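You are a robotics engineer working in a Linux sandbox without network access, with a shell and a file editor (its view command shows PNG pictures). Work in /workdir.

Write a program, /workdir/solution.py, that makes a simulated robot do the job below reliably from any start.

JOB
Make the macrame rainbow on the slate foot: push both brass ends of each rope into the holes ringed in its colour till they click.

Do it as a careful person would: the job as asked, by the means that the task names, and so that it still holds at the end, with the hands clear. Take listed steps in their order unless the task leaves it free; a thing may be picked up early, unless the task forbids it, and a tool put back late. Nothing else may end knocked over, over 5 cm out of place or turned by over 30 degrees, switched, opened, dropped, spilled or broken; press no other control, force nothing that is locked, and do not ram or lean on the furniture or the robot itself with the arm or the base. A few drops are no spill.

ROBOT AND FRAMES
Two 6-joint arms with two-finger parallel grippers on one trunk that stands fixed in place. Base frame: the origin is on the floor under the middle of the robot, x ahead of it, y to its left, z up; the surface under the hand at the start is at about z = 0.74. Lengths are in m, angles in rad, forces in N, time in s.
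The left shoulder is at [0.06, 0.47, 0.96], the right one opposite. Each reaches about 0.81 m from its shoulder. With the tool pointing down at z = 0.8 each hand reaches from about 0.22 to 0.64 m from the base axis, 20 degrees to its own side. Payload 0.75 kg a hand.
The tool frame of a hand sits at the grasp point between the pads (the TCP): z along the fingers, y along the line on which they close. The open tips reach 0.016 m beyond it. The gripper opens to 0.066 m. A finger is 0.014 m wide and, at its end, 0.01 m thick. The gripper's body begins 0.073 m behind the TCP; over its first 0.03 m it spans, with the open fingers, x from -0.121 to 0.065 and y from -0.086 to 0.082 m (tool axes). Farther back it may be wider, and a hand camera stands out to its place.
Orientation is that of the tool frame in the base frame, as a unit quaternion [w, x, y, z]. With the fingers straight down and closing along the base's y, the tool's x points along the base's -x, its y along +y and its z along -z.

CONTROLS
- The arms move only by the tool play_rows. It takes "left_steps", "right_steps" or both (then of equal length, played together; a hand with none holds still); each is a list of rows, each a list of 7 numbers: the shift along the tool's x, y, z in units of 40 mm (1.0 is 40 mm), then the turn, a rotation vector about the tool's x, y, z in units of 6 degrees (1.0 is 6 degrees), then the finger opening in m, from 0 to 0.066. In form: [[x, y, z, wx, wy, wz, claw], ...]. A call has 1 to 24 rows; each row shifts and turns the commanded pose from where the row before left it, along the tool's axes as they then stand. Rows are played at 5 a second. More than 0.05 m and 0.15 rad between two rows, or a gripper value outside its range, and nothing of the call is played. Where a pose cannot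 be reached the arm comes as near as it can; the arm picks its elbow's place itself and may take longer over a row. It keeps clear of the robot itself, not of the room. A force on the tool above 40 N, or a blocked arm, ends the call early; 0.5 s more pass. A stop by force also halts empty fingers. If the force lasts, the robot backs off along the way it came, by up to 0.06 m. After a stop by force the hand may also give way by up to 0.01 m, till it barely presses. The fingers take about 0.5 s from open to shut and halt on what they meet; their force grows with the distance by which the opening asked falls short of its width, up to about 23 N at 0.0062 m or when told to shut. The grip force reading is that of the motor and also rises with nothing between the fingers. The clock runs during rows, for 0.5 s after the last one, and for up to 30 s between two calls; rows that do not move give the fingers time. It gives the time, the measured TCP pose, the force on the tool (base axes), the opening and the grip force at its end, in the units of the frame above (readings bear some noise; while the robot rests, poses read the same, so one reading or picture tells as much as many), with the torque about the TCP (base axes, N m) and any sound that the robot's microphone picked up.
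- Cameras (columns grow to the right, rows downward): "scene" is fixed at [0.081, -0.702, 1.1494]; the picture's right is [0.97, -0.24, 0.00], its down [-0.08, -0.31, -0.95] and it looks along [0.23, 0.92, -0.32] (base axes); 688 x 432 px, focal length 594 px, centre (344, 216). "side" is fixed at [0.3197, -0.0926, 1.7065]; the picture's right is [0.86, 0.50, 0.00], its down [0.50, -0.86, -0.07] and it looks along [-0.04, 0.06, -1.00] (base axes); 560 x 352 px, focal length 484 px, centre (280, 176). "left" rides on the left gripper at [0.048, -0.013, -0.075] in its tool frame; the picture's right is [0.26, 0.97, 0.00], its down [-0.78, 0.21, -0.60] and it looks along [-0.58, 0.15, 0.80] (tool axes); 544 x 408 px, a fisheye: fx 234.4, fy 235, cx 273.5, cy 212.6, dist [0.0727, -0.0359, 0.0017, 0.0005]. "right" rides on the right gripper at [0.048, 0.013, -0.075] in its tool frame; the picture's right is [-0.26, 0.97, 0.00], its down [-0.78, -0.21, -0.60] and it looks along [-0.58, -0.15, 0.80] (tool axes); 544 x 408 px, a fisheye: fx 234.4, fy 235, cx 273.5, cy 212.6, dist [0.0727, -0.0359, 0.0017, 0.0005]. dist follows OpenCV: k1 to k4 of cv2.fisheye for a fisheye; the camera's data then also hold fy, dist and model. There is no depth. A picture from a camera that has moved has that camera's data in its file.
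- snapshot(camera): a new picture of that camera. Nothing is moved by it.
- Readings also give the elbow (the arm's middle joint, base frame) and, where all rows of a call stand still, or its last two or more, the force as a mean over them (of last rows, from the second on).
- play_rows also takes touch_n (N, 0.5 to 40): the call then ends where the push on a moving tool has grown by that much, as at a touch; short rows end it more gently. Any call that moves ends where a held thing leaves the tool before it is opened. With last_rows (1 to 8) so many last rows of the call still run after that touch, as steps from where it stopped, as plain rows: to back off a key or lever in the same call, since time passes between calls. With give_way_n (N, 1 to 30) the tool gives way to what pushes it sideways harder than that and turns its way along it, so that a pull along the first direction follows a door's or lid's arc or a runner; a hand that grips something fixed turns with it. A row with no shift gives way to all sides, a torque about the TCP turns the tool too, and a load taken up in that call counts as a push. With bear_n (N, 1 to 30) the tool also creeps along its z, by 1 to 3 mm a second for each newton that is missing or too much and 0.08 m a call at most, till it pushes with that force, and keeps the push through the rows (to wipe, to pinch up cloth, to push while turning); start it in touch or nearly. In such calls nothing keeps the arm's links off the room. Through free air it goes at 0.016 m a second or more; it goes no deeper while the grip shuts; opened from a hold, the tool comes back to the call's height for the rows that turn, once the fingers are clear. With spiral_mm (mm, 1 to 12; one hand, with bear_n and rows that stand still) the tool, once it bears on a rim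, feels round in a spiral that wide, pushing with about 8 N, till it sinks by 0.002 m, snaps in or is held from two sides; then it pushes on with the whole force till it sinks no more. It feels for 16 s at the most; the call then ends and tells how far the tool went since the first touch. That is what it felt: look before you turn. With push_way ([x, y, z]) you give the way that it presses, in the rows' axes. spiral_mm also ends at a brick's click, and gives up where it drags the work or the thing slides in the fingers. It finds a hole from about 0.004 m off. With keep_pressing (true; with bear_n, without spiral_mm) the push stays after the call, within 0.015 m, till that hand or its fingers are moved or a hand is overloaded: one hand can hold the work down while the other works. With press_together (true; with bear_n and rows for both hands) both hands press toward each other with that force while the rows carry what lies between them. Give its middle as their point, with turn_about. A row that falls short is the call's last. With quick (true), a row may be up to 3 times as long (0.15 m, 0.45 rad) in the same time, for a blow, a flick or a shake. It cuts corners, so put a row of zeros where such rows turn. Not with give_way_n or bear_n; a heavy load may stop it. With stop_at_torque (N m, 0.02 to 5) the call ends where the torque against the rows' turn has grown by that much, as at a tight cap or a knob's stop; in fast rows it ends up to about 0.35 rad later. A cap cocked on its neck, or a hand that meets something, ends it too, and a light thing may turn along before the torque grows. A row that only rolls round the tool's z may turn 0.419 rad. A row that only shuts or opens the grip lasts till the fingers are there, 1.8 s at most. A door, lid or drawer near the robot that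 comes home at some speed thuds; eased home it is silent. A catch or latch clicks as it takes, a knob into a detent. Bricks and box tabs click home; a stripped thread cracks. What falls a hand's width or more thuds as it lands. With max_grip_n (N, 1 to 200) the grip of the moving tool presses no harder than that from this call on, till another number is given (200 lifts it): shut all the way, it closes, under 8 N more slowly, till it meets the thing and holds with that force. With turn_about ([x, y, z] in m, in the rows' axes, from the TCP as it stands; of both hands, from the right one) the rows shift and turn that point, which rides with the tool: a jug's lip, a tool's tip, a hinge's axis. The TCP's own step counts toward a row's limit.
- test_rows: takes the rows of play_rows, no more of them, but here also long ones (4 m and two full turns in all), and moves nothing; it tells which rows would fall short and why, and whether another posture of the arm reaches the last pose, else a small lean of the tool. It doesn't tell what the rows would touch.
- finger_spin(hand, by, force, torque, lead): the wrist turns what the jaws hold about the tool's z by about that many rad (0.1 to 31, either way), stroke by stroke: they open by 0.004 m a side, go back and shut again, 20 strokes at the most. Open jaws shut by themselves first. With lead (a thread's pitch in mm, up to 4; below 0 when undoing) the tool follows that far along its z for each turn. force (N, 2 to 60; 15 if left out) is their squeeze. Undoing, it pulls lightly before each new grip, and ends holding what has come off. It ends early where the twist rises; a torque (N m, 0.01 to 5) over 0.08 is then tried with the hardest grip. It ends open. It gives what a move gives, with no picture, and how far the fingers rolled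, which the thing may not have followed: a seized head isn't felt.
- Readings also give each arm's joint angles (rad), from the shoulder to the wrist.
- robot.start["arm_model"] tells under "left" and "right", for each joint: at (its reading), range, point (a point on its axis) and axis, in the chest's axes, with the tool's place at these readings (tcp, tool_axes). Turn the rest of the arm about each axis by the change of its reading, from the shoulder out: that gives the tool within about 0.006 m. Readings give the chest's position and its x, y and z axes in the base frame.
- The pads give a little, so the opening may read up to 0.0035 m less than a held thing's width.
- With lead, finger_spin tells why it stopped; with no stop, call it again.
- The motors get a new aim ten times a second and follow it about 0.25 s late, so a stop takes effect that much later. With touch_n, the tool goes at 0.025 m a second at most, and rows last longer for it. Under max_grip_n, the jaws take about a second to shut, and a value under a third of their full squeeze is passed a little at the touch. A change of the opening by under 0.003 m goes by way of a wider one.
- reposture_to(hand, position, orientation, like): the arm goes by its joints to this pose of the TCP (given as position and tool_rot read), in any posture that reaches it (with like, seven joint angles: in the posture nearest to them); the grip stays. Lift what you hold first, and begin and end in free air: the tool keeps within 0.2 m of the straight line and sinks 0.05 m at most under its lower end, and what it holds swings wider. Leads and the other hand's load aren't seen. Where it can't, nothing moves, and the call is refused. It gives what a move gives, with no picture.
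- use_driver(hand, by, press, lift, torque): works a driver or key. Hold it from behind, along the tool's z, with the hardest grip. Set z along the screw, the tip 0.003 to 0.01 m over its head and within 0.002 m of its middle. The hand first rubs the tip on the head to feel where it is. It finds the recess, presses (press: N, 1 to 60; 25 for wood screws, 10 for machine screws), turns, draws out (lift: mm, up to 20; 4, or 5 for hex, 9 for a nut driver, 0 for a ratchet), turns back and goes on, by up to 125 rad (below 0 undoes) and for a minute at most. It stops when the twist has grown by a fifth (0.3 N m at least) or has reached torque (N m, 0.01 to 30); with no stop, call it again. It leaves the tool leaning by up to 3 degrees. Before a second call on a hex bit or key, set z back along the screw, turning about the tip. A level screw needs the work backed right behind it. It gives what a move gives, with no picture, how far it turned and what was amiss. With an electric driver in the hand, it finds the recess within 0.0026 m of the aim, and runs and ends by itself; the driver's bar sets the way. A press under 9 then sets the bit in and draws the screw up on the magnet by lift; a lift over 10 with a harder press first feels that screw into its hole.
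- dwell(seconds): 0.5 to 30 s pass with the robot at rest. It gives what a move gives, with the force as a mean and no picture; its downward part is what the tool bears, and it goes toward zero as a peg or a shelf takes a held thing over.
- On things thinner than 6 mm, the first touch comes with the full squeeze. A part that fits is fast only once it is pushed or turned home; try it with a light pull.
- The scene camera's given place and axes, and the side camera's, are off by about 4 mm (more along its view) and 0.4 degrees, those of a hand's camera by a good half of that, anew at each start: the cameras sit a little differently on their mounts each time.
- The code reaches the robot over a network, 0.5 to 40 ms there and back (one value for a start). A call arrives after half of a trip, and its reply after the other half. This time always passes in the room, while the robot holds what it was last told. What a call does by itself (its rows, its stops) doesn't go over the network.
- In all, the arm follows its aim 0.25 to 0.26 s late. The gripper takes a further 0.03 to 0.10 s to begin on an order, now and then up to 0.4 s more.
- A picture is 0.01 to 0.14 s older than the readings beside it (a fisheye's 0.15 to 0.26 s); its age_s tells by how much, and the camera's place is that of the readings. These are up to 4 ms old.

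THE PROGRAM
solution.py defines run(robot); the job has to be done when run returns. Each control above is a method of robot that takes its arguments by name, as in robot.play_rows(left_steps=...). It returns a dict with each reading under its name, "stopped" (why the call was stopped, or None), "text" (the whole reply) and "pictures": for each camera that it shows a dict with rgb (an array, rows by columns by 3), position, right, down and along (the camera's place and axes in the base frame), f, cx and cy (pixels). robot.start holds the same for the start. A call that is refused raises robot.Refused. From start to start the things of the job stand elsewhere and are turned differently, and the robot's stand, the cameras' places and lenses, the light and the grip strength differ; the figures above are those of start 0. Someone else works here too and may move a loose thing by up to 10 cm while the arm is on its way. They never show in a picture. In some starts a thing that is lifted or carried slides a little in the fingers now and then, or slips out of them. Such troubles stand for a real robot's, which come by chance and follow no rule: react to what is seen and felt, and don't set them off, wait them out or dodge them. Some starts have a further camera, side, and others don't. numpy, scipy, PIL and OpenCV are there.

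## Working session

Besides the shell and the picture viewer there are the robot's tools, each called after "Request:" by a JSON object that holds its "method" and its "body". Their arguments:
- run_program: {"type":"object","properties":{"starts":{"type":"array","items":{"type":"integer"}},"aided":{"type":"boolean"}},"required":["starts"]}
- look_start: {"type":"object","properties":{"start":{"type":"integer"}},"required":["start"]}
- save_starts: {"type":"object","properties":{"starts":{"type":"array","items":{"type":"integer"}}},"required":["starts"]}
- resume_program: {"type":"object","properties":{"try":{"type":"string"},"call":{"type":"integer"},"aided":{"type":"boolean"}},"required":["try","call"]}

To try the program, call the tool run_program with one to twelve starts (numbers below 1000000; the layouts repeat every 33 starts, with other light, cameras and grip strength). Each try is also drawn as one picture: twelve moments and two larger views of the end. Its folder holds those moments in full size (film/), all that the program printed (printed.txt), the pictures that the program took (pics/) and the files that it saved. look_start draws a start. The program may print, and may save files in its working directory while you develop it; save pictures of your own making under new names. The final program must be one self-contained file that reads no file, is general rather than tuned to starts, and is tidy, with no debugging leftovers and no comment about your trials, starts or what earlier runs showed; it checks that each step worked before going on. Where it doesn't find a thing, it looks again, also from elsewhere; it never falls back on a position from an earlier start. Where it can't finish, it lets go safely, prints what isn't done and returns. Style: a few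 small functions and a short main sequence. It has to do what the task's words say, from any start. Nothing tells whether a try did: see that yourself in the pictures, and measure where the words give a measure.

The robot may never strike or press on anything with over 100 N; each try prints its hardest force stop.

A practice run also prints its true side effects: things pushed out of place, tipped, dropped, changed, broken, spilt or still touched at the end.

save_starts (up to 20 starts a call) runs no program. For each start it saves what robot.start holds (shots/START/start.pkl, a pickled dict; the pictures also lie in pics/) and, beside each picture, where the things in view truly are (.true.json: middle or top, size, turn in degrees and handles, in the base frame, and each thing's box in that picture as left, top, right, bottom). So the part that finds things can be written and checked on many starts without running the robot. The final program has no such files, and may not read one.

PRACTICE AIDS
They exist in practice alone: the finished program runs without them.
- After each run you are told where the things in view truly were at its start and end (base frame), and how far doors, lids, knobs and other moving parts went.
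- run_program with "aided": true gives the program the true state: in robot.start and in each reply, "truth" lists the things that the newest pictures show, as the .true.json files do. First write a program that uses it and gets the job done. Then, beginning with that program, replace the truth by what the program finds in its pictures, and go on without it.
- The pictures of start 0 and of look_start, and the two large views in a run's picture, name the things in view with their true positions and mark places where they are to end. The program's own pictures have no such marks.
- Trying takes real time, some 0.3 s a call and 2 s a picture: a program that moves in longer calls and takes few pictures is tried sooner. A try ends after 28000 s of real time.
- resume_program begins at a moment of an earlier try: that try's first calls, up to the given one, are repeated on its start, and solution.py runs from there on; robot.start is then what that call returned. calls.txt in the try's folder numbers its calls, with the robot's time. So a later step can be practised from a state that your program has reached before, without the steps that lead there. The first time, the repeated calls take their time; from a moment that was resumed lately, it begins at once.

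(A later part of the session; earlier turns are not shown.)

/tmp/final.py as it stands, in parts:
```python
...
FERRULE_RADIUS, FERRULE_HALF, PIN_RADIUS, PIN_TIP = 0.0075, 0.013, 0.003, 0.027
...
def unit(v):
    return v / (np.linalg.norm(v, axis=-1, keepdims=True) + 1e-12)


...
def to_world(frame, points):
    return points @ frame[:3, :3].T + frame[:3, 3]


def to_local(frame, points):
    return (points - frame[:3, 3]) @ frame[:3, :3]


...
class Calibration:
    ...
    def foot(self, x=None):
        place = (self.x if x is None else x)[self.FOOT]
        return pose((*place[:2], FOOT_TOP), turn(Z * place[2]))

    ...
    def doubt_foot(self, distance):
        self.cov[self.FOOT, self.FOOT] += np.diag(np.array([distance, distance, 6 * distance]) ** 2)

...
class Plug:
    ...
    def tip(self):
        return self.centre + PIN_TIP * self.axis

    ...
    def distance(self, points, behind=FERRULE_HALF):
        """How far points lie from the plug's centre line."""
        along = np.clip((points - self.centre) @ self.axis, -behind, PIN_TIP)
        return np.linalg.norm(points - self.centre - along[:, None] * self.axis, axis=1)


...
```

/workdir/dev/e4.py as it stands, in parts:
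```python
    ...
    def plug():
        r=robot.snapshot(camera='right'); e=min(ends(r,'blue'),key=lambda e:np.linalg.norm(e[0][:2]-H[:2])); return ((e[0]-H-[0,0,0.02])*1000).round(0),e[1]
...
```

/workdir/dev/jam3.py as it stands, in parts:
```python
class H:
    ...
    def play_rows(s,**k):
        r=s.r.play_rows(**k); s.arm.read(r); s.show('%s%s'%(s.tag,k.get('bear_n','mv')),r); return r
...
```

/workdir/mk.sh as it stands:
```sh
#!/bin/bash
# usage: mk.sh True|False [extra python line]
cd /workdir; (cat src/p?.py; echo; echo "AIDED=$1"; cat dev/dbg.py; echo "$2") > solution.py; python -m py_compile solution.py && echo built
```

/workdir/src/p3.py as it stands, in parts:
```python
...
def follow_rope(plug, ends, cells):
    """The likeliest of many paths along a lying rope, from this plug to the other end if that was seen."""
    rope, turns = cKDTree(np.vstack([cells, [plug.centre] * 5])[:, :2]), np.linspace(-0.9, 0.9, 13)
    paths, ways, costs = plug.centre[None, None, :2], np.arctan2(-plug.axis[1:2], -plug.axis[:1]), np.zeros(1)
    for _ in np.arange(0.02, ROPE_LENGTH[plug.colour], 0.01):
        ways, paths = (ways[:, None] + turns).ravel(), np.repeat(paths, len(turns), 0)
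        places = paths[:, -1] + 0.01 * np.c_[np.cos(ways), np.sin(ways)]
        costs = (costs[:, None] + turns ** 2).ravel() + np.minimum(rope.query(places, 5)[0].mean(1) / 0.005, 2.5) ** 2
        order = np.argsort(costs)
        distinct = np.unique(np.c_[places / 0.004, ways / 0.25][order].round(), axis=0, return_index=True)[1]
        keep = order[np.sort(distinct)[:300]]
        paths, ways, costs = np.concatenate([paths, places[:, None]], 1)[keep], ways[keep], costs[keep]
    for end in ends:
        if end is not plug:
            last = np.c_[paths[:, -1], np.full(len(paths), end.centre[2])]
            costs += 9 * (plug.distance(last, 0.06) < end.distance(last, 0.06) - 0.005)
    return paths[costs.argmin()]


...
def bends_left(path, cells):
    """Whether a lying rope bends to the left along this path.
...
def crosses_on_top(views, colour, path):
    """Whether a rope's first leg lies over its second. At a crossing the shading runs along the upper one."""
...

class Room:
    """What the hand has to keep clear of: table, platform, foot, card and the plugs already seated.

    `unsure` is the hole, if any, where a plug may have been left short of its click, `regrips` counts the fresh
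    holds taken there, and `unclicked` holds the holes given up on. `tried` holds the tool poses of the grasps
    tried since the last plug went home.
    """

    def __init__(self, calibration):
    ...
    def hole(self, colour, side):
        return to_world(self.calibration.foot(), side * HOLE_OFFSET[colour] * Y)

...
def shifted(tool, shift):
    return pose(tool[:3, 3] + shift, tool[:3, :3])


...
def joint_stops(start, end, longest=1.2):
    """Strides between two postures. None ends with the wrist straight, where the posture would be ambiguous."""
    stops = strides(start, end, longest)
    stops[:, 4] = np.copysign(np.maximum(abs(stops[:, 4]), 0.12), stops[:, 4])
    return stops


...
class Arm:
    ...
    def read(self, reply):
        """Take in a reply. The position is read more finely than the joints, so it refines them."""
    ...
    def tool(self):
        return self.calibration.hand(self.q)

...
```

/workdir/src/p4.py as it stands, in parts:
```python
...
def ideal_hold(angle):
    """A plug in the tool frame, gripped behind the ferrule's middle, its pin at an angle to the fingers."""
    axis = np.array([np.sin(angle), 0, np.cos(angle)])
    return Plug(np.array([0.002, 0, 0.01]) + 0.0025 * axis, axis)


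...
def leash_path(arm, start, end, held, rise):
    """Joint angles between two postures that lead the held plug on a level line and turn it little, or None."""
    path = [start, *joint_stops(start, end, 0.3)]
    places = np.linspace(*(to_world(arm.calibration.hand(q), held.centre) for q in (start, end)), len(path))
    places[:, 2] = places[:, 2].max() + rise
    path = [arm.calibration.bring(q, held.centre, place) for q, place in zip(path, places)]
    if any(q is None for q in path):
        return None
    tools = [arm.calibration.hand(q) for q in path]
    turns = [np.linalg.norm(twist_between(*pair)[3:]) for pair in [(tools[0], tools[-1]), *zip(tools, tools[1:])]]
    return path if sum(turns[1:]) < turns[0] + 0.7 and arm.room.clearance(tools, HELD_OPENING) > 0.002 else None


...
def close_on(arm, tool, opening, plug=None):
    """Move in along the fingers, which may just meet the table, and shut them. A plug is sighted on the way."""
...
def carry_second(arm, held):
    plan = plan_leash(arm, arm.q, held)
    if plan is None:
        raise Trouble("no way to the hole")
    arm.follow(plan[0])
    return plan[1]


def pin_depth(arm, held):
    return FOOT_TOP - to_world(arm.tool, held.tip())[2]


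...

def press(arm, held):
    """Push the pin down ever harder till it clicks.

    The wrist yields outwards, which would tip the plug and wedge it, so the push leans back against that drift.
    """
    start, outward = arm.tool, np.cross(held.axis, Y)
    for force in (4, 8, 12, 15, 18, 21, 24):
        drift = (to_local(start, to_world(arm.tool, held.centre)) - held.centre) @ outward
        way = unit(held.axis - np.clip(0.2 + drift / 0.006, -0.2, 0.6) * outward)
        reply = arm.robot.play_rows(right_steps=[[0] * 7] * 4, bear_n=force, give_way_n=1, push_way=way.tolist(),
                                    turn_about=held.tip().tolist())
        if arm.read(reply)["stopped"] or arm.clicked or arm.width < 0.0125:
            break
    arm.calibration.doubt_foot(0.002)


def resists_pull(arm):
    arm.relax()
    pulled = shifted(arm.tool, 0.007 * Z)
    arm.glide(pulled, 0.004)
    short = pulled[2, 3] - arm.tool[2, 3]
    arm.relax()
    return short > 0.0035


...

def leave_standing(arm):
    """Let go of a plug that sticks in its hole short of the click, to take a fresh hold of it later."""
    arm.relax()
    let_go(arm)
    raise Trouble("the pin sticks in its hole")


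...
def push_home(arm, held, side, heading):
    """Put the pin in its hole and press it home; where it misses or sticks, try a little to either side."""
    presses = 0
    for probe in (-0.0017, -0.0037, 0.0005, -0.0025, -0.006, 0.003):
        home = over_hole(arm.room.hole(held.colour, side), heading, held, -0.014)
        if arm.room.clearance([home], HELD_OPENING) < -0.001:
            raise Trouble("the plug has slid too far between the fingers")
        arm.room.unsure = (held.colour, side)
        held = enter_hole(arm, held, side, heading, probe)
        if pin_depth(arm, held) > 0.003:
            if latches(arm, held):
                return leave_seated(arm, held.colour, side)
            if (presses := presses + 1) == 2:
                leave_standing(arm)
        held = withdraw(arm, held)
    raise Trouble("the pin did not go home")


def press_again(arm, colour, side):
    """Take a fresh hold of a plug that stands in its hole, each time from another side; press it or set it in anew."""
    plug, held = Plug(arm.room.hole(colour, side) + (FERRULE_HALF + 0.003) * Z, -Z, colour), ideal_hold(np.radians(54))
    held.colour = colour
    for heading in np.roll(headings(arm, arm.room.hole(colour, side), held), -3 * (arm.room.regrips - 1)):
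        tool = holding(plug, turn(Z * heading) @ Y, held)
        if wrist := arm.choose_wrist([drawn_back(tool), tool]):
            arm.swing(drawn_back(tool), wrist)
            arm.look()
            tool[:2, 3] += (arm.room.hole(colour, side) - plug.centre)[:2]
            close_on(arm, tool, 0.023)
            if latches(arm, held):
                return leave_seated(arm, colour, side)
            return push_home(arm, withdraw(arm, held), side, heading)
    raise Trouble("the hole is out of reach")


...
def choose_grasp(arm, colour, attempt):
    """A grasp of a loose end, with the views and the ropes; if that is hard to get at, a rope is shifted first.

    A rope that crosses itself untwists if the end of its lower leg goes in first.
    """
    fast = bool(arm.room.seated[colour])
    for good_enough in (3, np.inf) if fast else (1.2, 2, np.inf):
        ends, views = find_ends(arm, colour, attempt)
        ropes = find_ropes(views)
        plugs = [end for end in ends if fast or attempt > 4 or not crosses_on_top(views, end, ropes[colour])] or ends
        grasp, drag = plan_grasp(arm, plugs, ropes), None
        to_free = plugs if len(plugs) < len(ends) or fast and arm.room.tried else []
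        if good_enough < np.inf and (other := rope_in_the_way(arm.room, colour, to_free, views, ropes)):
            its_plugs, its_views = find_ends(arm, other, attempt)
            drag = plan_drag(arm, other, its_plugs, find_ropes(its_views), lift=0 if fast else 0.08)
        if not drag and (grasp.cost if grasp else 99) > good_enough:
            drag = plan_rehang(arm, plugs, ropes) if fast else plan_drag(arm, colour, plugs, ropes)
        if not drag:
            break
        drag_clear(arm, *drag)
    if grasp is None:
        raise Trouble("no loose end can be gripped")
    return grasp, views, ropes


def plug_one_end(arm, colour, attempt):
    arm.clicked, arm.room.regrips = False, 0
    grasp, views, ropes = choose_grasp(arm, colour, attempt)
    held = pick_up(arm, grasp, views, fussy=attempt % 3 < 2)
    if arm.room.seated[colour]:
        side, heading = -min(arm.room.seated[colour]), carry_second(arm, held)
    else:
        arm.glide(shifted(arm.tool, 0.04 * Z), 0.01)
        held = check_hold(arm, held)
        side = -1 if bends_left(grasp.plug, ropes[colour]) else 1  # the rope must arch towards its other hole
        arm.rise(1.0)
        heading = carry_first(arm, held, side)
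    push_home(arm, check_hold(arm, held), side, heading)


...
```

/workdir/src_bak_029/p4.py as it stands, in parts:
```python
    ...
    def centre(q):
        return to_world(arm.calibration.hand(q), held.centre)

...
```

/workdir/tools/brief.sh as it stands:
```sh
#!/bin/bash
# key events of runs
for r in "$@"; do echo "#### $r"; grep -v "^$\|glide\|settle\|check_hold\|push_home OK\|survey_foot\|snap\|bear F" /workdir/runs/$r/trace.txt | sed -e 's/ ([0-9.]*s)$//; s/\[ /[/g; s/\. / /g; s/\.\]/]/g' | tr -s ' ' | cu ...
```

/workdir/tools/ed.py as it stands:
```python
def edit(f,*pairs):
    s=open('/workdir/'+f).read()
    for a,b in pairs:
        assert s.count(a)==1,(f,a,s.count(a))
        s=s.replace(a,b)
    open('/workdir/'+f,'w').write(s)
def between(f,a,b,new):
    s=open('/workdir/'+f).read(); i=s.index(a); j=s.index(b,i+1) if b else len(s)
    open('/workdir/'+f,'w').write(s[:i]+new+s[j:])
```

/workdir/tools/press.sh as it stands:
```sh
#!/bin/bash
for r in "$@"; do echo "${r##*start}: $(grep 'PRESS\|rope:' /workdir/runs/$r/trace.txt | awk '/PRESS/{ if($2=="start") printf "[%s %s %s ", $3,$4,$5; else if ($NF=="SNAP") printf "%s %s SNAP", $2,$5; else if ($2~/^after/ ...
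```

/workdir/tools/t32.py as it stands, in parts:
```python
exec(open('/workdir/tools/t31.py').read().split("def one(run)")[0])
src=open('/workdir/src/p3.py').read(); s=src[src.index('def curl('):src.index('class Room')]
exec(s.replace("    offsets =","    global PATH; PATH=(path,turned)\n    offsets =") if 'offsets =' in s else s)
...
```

```bash
cd /workdir; tools/press.sh $(cd runs; ls -d 058_*) | cut -c1-230 | head -120
```

```text
241: [B90 z786 t4 rock2.3:21 t6 SNAP z779] [B270 z788 t4 p21 t3 SNAP z778] [A z787 t1 S [NR z783 t1 p15 t1 SNAP z778] [B180 z786 t4 rock2.0:21 t4 SNAP z778] [B0 z787 t3 p18 t2 SNAP z778] <the fingers closed on no> [B270 z787 t4 p2
253: [A z787 t1 S [NR z783 t1 p15 t2 SNAP z778] [B90 z785 t6 <the plug slipped out of > [NR z784 t1 p15 t0 SNAP z778] [A z786 t2 S <something is in the fing> [NR z783 t1 p15 t2 SNAP z778] [B270 z787 t3 p18 t3 SNAP z778] [B180 z789
267: [B90 z785 t4 rock2.1:21 t5 SNAP z778] [B0 z784 t0 p15 t1 SNAP z778] [A z788 t1 S <something is in the fing> <something is in the fing> [NR z784 t2 p18 t2 SNAP z778] [A z788 t1 S [NR z784 t1 p15 t1 SNAP z778] [B180 z787 t5 p21
268: [A z788 t2 S [NR z784 t1 p15 t2 SNAP z778] [B180 z791 t5 rock2.3:21 t6 SNAP z778] [B90 z789 t6 FAIL z782 t8] S [NR z783 t2 p18 t3 SNAP z778] [B270 z786 t4 p18 t4 SNAP z778] [B90 z786 t4 FAIL z784 t15] [N z789 t4 rock4.0:21 t1
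269: [B0 z784 t2 p18 t3 SNAP z778] [B180 z785 t7 FAIL z784 t2] <the plug has slid too fa> [N z787 t3 FAIL z782 t3] <the plug has slid too fa> [N z785 t4 FAIL z782 t2] <the plug has slid too fa> [N z787 t3 rock2.1:21 t6 SNAP z779] 
270: [B0 z784 t2 p15 t1 SNAP z778] [B180 z788 t7 rock4.3:21 t5 SNAP z778] [A z788 t3 S [NR z784 t1 p21 t5 SNAP z778] [B0 z784 t4 p18 t2 SNAP z778] [B0 z784 t0 p15 t2 SNAP z778] [B270 z787 t4 rock2.0:21 t5 SNAP z778] 
271: [B180 z787 t5 p21 t4 SNAP z778] [B90 z785 t4 FAIL z784 t3] <the plug has slid too fa> [N z787 t1 p18 t1 SNAP z778] [B0 z783 t2 p18 t3 SNAP z778] [B180 z787 t5 FAIL z782 t2] <the plug has slid too fa> [N z787 t3 p18 t3 SNAP z7
272: [B0 z784 t3 p18 t1 SNAP z778] [B180 z785 t2 p18 t2 SNAP z778] [B180 z787 t3 p18 t4 SNAP z778] [B180 z784 t2 p15 t2 SNAP z778] [B180 z786 t3 p21 t4 SNAP z778] [B270 z787 t4 p18 t2 SNAP z778] 
273: [B0 z785 t3 p18 t2 SNAP z778] [A z788 t2 S [NR z784 t1 p15 t1 SNAP z778] [A z788 t1 S <something is in the fing> [NR z784 t1 p18 t1 SNAP z778] [B180 z788 t5 rock2.1:21 t6 SNAP z778] [B270 z785 t3 p18 t3 SNAP z778] [B180 z785 
274: [A z788 t1 S [NR z783 t1 p15 t1 SNAP z778] [B0 z784 t2 p15 t1 SNAP z778] <something is in the fing> <something is in the fing> [B180 z787 t5 rock2.3:21 t6 SNAP z778] [B180 z785 t5 rock2.1:21 t7 SNAP z779] [B0 z785 t4 rock4.0:
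275: <something is in the fing> <something is in the fing> [A z788 t1 S [NR z783 t1 p12 t1 SNAP z778] [B0 z784 t2 p15 t1 SNAP z778] [B180 z785 t4 p21 t4 SNAP z778] <the grip is too shallow> [B0 z784 t0 p15 t2 SNAP z778] <the arm f
290: [B90 z785 t4 rock2.1:21 t6 SNAP z779] <the arm fell short: stop> [A z788 t1 S [NR z783 t1 p18 t3 SNAP z778] <the arm fell short: stop> [B90 z785 t5 rock4.0:21 t6 SNAP z779] [A z788 t1 S <something is in the fing> [NR z784 t3 
```

```bash
cd /workdir; tools/brief.sh 058_start241 | grep -v PRESS | sed -n 1,90p | cut -c1-200
```

```text
#### 058_start241
[34 28s v10] loose_ends red 0.93@[229 -5 749][-0.1 1 -0 ]
[34 28s v10] plan_grasp cost 4.38 at [229 -5 749] (foot [-233 48 -23]) ax [-0.1 0.99 -0.02] z [-0.44 0.41 -0.8 ] op 0.021 y3.5 wrist 1
[34 28s v10] plan_drag cost 0.89 at [263 -128 748] (foot [-197 -76 -24]) ax [0.04 1 0 ] z [-0.09 0 -1 ] op 0.021 y-3.5 wrist 1 shift [160 -240 8] n2
[49 68s v10] drag_clear done
[69 84s v16] loose_ends red 0.92@[305 -266 748][-0.5 0.9 -0 ] 0.87@[386 -245 748][-0.1 1 -0 ]
[69 84s v16] plan_grasp cost 0.16 at [305 -266 748] (foot [-154 -212 -24]) ax [-0.45 0.89 -0.01] z [-0.21 0.41 -0.89] op 0.029 y-0.0 wrist 1
[73 90s v17] refine_plug moved [-0.1 0.4 -0 ] score 0.98 close 0.96
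[79 99s v18] sidestep 0.3 score 1.00
[84 104s v19] pick_up held [4.3 0 13.8] ang 64 fit 0.56 w 0.0145
[86 106s v20] bends_left True
[99 122s v21] carry_first heading -0 side -1
[107 132s v23] enter_hole probe -1.7 depth 4.1 tip [-0.2 -92.3 -4.1]
[131 133s v23] press True depth 14.3
[149 169s v26] loose_ends red 0.88@[409 -92 765][-0.4 -0.1 -0.9]
[149 169s v26] plan_grasp cost 0.71 at [409 -92 765] (foot [-51 -38 -7]) ax [-0.39 -0.1 -0.91] z [0.63 -0.1 -0.77] op 0.029 y-0.0 wrist 1
[152 173s v27] refine_plug moved [-0 -0 0.1] score 0.94 close 0.91
[155 177s v28] sidestep 0.8 score 0.95
[160 182s v29] pick_up held [3.6 -0 10.8] ang 58 fit 0.38 w 0.0143
[165 188s v29] carry_second heading 0
[178 204s v31] enter_hole probe -1.7 depth 3.7 tip [-0.4 91.9 -3.7]
[194 205s v31] press True depth 13.8
[207 231s v33] inspect {'red': {1, -1}, 'yellow': set(), 'blue': set()}
[225 246s v39] loose_ends yellow 0.96@[264 12 748][-0.1 1 0 ] 0.94@[303 14 748][0 1 0]
[225 246s v39] crosses_on_top True
[225 246s v39] plan_grasp cost 1.29 at [303 14 748] (foot [-158 66 -24]) ax [0.04 1 0.01] z [0.09 0.47 -0.88] op 0.021 y3.5 wrist 1
[225 246s v39] rope_in_the_way blue
[244 263s v45] loose_ends blue 0.75@[378 56 749][0.4 0.9 -0.1] 0.74@[342 73 750][0.5 0.9 -0.1]
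[250 270s v47] loose_ends blue 0.86@[343 74 748][0.5 0.9 -0 ] 0.86@[378 56 749][0.4 0.9 -0.1]
[250 270s v47] plan_drag cost 0.58 at [348 -21 748] (foot [-112 32 -24]) ax [1 -0.06 0 ] z [-0 -0.03 -1 ] op 0.038 y-0.0 wrist 1 shift [ -0 -320 8] n3
[266 311s v47] drag_clear done
[287 330s v53] loose_ends yellow 0.94@[297 8 748][-0 1 0] 0.94@[270 6 747][0.1 1 0 ]
[287 330s v53] crosses_on_top True
[287 330s v53] plan_grasp cost 0.84 at [297 8 748] (foot [-164 60 -24]) ax [-0.04 1 0.01] z [-0.04 0.48 -0.88] op 0.021 y-3.5 wrist 1
[293 338s v54] refine_plug moved [-0.3 0.1 0.2] score 0.98 close 0.96
[296 342s v55] sidestep 0.5 score 0.99
[301 348s v56] pick_up held [2 0 12.9] ang 55 fit 0.53 w 0.0141
[303 350s v57] bends_left True
[317 366s v58] carry_first heading 0 side -1
[329 382s v60] enter_hole probe -1.7 depth 4.4 tip [ 0.9 -64.5 -4.4]
yellow rope: the pin sticks in its hole
[339 393s v60] recover opening 0.066
[364 407s v63] press True depth 17.1
[371 425s v63] press_again OK
[371 425s v63] inspect {'red': {1, -1}, 'yellow': {-1}, 'blue': set()}
[381 434s v66] loose_ends yellow 0.82@[442 -149 799][-0.3 -0.1 -1 ]
[381 434s v66] plan_grasp cost 1.25 at [442 -149 799] (foot [-16 -95 27]) ax [-0.27 -0.09 -0.96] z [0.7 0.15 -0.7 ] op 0.021 y3.5 wrist 1
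[386 441s v67] refine_plug moved [-0.2 0.1 0.2] score 0.92 close 0.91
[389 445s v68] sidestep -0.1 score 0.81
[395 452s v69] pick_up held [5.7 -0 10.2] ang 60 fit 0.44 w 0.0142
[400 456s v69] carry_second heading 8
[401 456s v70] FOOT MOVED [0.4593 -0.0545 -0.0178] [0.4701 -0.0357 0.1121]
[424 486s v73] enter_hole probe -1.7 depth 4.2 tip [0.3 63.7 -4.2]
[442 488s v73] press True depth 14.1
[455 516s v75] inspect {'red': {1, -1}, 'yellow': {1, -1}, 'blue': set()}
[475 532s v81] loose_ends blue 0.78@[408 -284 749][0.8 0.6 -0 ] 0.63@[358 -242 750][0.6 0.8 -0 ]
[475 532s v81] plan_grasp cost 0.19 at [408 -284 749] (foot [-90 -240 -23]) ax [0.8 0.6 -0.04] z [0.41 0.38 -0.83] op 0.029 y-0.0 wrist -1
[479 540s v82] refine_plug moved [0.1 -0.1 -0.5] score 0.83 close 0.84
[483 545s v83] sidestep 0.2 score 0.82
[489 552s v84] pick_up held [1.9 -0 13.8] ang 55 fit 0.61 w 0.0144
[491 554s v85] bends_left False
[506 573s v86] carry_first heading 0 side 1
[527 600s v89] enter_hole probe -1.7 depth 3.9 tip [0.4 35.9 -3.9]
[541 601s v89] press True depth 13.8
[559 631s v92] loose_ends blue 0.66@[472 -39 799][0.1 0.2 -1 ]
[566 638s v94] loose_ends blue 0.69@[471 -38 799][0.2 0.1 -1 ]
[566 638s v94] plan_grasp cost 0.43 at [471 -38 799] (foot [1 -2 27]) ax [0.16 0.15 -0.98] z [0.84 0.47 -0.27] op 0.021 y-3.5 wrist 1
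[569 644s v95] refine_plug moved [0.6 -0.2 -0.2] score 0.85 close 0.89
[571 646s v96] sidestep 0.5 score 0.93
blue rope: the fingers closed on nothing, or on the wrong thing
[581 662s v96] recover opening 0.066
[599 680s v100] loose_ends blue 0.64@[492 -42 797][0.5 0.1 -0.9]
[603 686s v101] loose_ends blue 0.65@[492 -42 797][0.5 0.1 -0.9]
[603 686s v101] plan_grasp cost 0.73 at [492 -42 797] (foot [21 -9 25]) ax [0.47 0.09 -0.88] z [0.96 -0.05 -0.29] op 0.021 y3.5 wrist 1
[607 692s v102] refine_plug moved [0.8 0.4 -0.2] score 0.83 close 0.87
[610 696s v103] sidestep 0.0 score 0.88
[615 701s v104] pick_up held [0.8 0 17 ] ang 44 fit 0.73 w 0.0140
[620 706s v104] carry_second heading 0
[638 729s v107] enter_hole probe -1.7 depth 4.1 tip [ 0.2 -36.1 -4.1]
[654 730s v107] press True depth 17.2
[667 755s v109] inspect {'red': {1, -1}, 'yellow': {1, -1}, 'blue': {1, -1}}
RSS 347
SEATED {'red': {1, -1}, 'yellow': {1, -1}, 'blue': {1, -1}}
```

```bash
cd /workdir; python - <<'E'
exec(open('/workdir/tools/ed.py').read())
f='src/p4.py'
between(f,'def press(arm, held):','def resists_pull','''def push(arm, held, start, force, rock=(0, 0)):
    """Bear on the plug while tipping it by so many degrees about its pin. Returns whether it pays to go on.

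    The wrist yields outwards, which would wedge the pin, so the push leans back against the drift from `start`.
    """
    outward = np.cross(held.axis, Y)
    drift = (to_local(start, to_world(arm.tool, held.centre)) - held.centre) @ outward
    way = unit(held.axis - np.clip(0.2 + drift / 0.006, -0.2, 0.6) * outward)
    rows = np.c_[np.zeros((4, 3)), np.outer([1, 1, 1, 0], rock[0] * Y + rock[1] * outward) / 18, np.zeros(4)]
    reply = arm.robot.play_rows(right_steps=rows.tolist(), bear_n=force, give_way_n=1, push_way=way.tolist(),
                                turn_about=(held.tip() - 0.006 * held.axis).tolist())
    return not (arm.read(reply)["stopped"] or arm.clicked or arm.width < 0.0125)


def press(arm, held):
    """Push the pin down ever harder till it clicks. One that sticks is rocked, unless it slides in the fingers."""
    start, circle = arm.tool, np.array([(1, 0), (0, 1), (-1, 0), (0, -1)])
    rocks = np.diff(np.vstack([np.zeros((6, 2)), 2 * circle, 4 * circle, (0, 0)]), axis=0)
    for force, rock in zip([4, 8, 12, 15] + [18] * 5 + [21] * 5, rocks):
        if not push(arm, held, start, force, rock) or rock.any() and pin_depth(arm, held) > 0.016:
            break
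    if arm.clicked:
        push(arm, held, start, 15)
    arm.calibration.doubt_foot(0.002)


''')
edit(f,
('''    """Put the pin in its hole and press it home; where it misses or sticks, try a little to either side."""
    presses = 0
''','''    """Put the pin in its hole and press it home; where it misses the hole, try a little to either side."""
'''),
('''            if (presses := presses + 1) == 2:
                leave_standing(arm)
''','''            leave_standing(arm)
'''),
('''    plug, held = Plug(arm.room.hole(colour, side) + (FERRULE_HALF + 0.003) * Z, -Z, colour), ideal_hold(np.radians(54))
''','''    plug, held = Plug(arm.room.hole(colour, side) + (FERRULE_HALF + 0.005) * Z, -Z, colour), ideal_hold(np.radians(54))
'''),
('''            tool[:2, 3] += (arm.room.hole(colour, side) - plug.centre)[:2]
            close_on(arm, tool, 0.023)
''','''            inward = -0.0015 * side * arm.calibration.foot()[:3, 1]  # away from the neighbour already seated
            tool[:2, 3] += (arm.room.hole(colour, side) + inward - plug.centre)[:2]
            close_on(arm, tool, 0.022)
'''),
('''    """Joint angles between two postures that lead the held plug on a level line and turn it little, or None."""
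    path = [start, *joint_stops(start, end, 0.3)]
''','''    """Joint angles between two postures that lead the held plug on a level line and turn it little, or None.

    Where a seated plug stands in the way, the line bows out to the front.
    """
    path = [start, *joint_stops(start, end, min(0.3, 0.4 * np.abs(end - start).max()))]
'''),
('''    places[:, 2] = places[:, 2].max() + rise
''','''    places[:, 2] = places[:, 2].max() + rise
    gaps = arm.room.gaps(np.linspace(places[0], places[-1], 30))[1]
    if gaps.min() < min(gaps[0] - 0.001, FERRULE_RADIUS + 0.005):
        places -= 0.03 * np.outer(np.sin(np.linspace(0, np.pi, len(path))), arm.calibration.foot()[:3, 0])
'''),
('''    """A grasp of a loose end, with the views and the ropes; if that is hard to get at, a rope is shifted first.

    A rope that crosses itself untwists if the end of its lower leg goes in first.
    """''','''    """A grasp of a loose end, the views, and the side of its hole. If the end is hard to get at, a rope is shifted.

    A rope that crosses itself untwists if the end of its lower leg goes in first.
    """'''),
('''    fast = bool(arm.room.seated[colour])
''','''    fast = arm.room.seated[colour]
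'''),
('''        plugs = [end for end in ends if fast or attempt > 4 or not crosses_on_top(views, end, ropes[colour])] or ends
''','''        paths = {} if fast else {end: follow_rope(end, ends, ropes[colour]) for end in ends}
        plugs = [end for end in ends if fast or attempt > 4 or not crosses_on_top(views, colour, paths[end])] or ends
'''),
('''    return grasp, views, ropes
''','''    if fast:
        return grasp, views, -min(fast)
    path = follow_rope(grasp.plug, ends, ropes[colour])
    return grasp, views, -1 if bends_left(path, ropes[colour]) else 1  # the rope must arch towards its other hole
'''),
('''    grasp, views, ropes = choose_grasp(arm, colour, attempt)
''','''    grasp, views, side = choose_grasp(arm, colour, attempt)
'''),
('''        side, heading = -min(arm.room.seated[colour]), carry_second(arm, held)
''','''        heading = carry_second(arm, held)
'''),
('''        side = -1 if bends_left(grasp.plug, ropes[colour]) else 1  # the rope must arch towards its other hole
''',''),
)
E
grep -n "plug = Plug(plug.centre, turn" src/p4.py; sed -n '/^def choose_grasp/,/^def ropes_rising/p' src/p4.py
```

```text
55:    plug = Plug(plug.centre, turn(Z * slant) @ plug.axis, plug.colour, plug.score)
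def choose_grasp(arm, colour, attempt):
    """A grasp of a loose end, the views, and the side of its hole. If the end is hard to get at, a rope is shifted.

    A rope that crosses itself untwists if the end of its lower leg goes in first.
    """
    fast = arm.room.seated[colour]
    for good_enough in (3, np.inf) if fast else (1.2, 2, np.inf):
        ends, views = find_ends(arm, colour, attempt)
        ropes = find_ropes(views)
        paths = {} if fast else {end: follow_rope(end, ends, ropes[colour]) for end in ends}
        plugs = [end for end in ends if fast or attempt > 4 or not crosses_on_top(views, colour, paths[end])] or ends
        grasp, drag = plan_grasp(arm, plugs, ropes), None
        to_free = plugs if len(plugs) < len(ends) or fast and arm.room.tried else []
        if good_enough < np.inf and (other := rope_in_the_way(arm.room, colour, to_free, views, ropes)):
            its_plugs, its_views = find_ends(arm, other, attempt)
            drag = plan_drag(arm, other, its_plugs, find_ropes(its_views), lift=0 if fast else 0.08)
        if not drag and (grasp.cost if grasp else 99) > good_enough:
            drag = plan_rehang(arm, plugs, ropes) if fast else plan_drag(arm, colour, plugs, ropes)
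        if not drag:
            break
        drag_clear(arm, *drag)
    if grasp is None:
        raise Trouble("no loose end can be gripped")
    if fast:
        return grasp, views, -min(fast)
    path = follow_rope(grasp.plug, ends, ropes[colour])
    return grasp, views, -1 if bends_left(path, ropes[colour]) else 1  # the rope must arch towards its other hole


def plug_one_end(arm, colour, attempt):
    arm.clicked, arm.room.regrips = False, 0
    grasp, views, side = choose_grasp(arm, colour, attempt)
    held = pick_up(arm, grasp, views, fussy=attempt % 3 < 2)
    if arm.room.seated[colour]:
        heading = carry_second(arm, held)
    else:
        arm.glide(shifted(arm.tool, 0.04 * Z), 0.01)
        held = check_hold(arm, held)
        arm.rise(1.0)
        heading = carry_first(arm, held, side)
    push_home(arm, check_hold(arm, held), side, heading)


def ropes_rising(arm):
```

```bash
cd /workdir; python - <<'E'
exec(open('/workdir/tools/ed.py').read())
edit('src/p3.py',("""    for end in ends:
        if end is not plug:
            last = np.c_[paths[:, -1], np.full(len(paths), end.centre[2])]
            costs += 9 * (plug.distance(last, 0.06) < end.distance(last, 0.06) - 0.005)
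""","""    last = np.c_[paths[:, -1], np.full(len(paths), plug.centre[2])]
    for end in ends:
        costs += 9 * (plug.distance(last, 0.06) < end.distance(last, 0.06) - 0.005)
"""),
('''class Room:''','''def lower_ends(views, ends, cells):
    """The ends of a lying rope, less one whose leg lies on top where the rope crosses itself."""
    return [end for end in ends if not crosses_on_top(views, end.colour, follow_rope(end, ends, cells))] or ends


class Room:'''))
edit('src/p4.py',('''        paths = {} if fast else {end: follow_rope(end, ends, ropes[colour]) for end in ends}
        plugs = [end for end in ends if fast or attempt > 4 or not crosses_on_top(views, colour, paths[end])] or ends
''','''        plugs = ends if fast or attempt > 4 else lower_ends(views, ends, ropes[colour])
'''),
("zip([4, 8, 12, 15] + [18] * 5 + [21] * 5, rocks)","zip([4, 8, 12, 15] + [18] * 3 + [21] * 6 + [24], rocks)"),
("""    if arm.clicked:
        push(""","""    if arm.clicked and arm.width > 0.0125:
        push("""))
E
cp -r src src_bak_059; ./mk.sh True "G['max']=20"; cat src/p?.py | awk 'length>120' ; python -m pyflakes <(cat src/p?.py) 2>&1 | head
```

```text
built
python3.13: No module named pyflakes
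```

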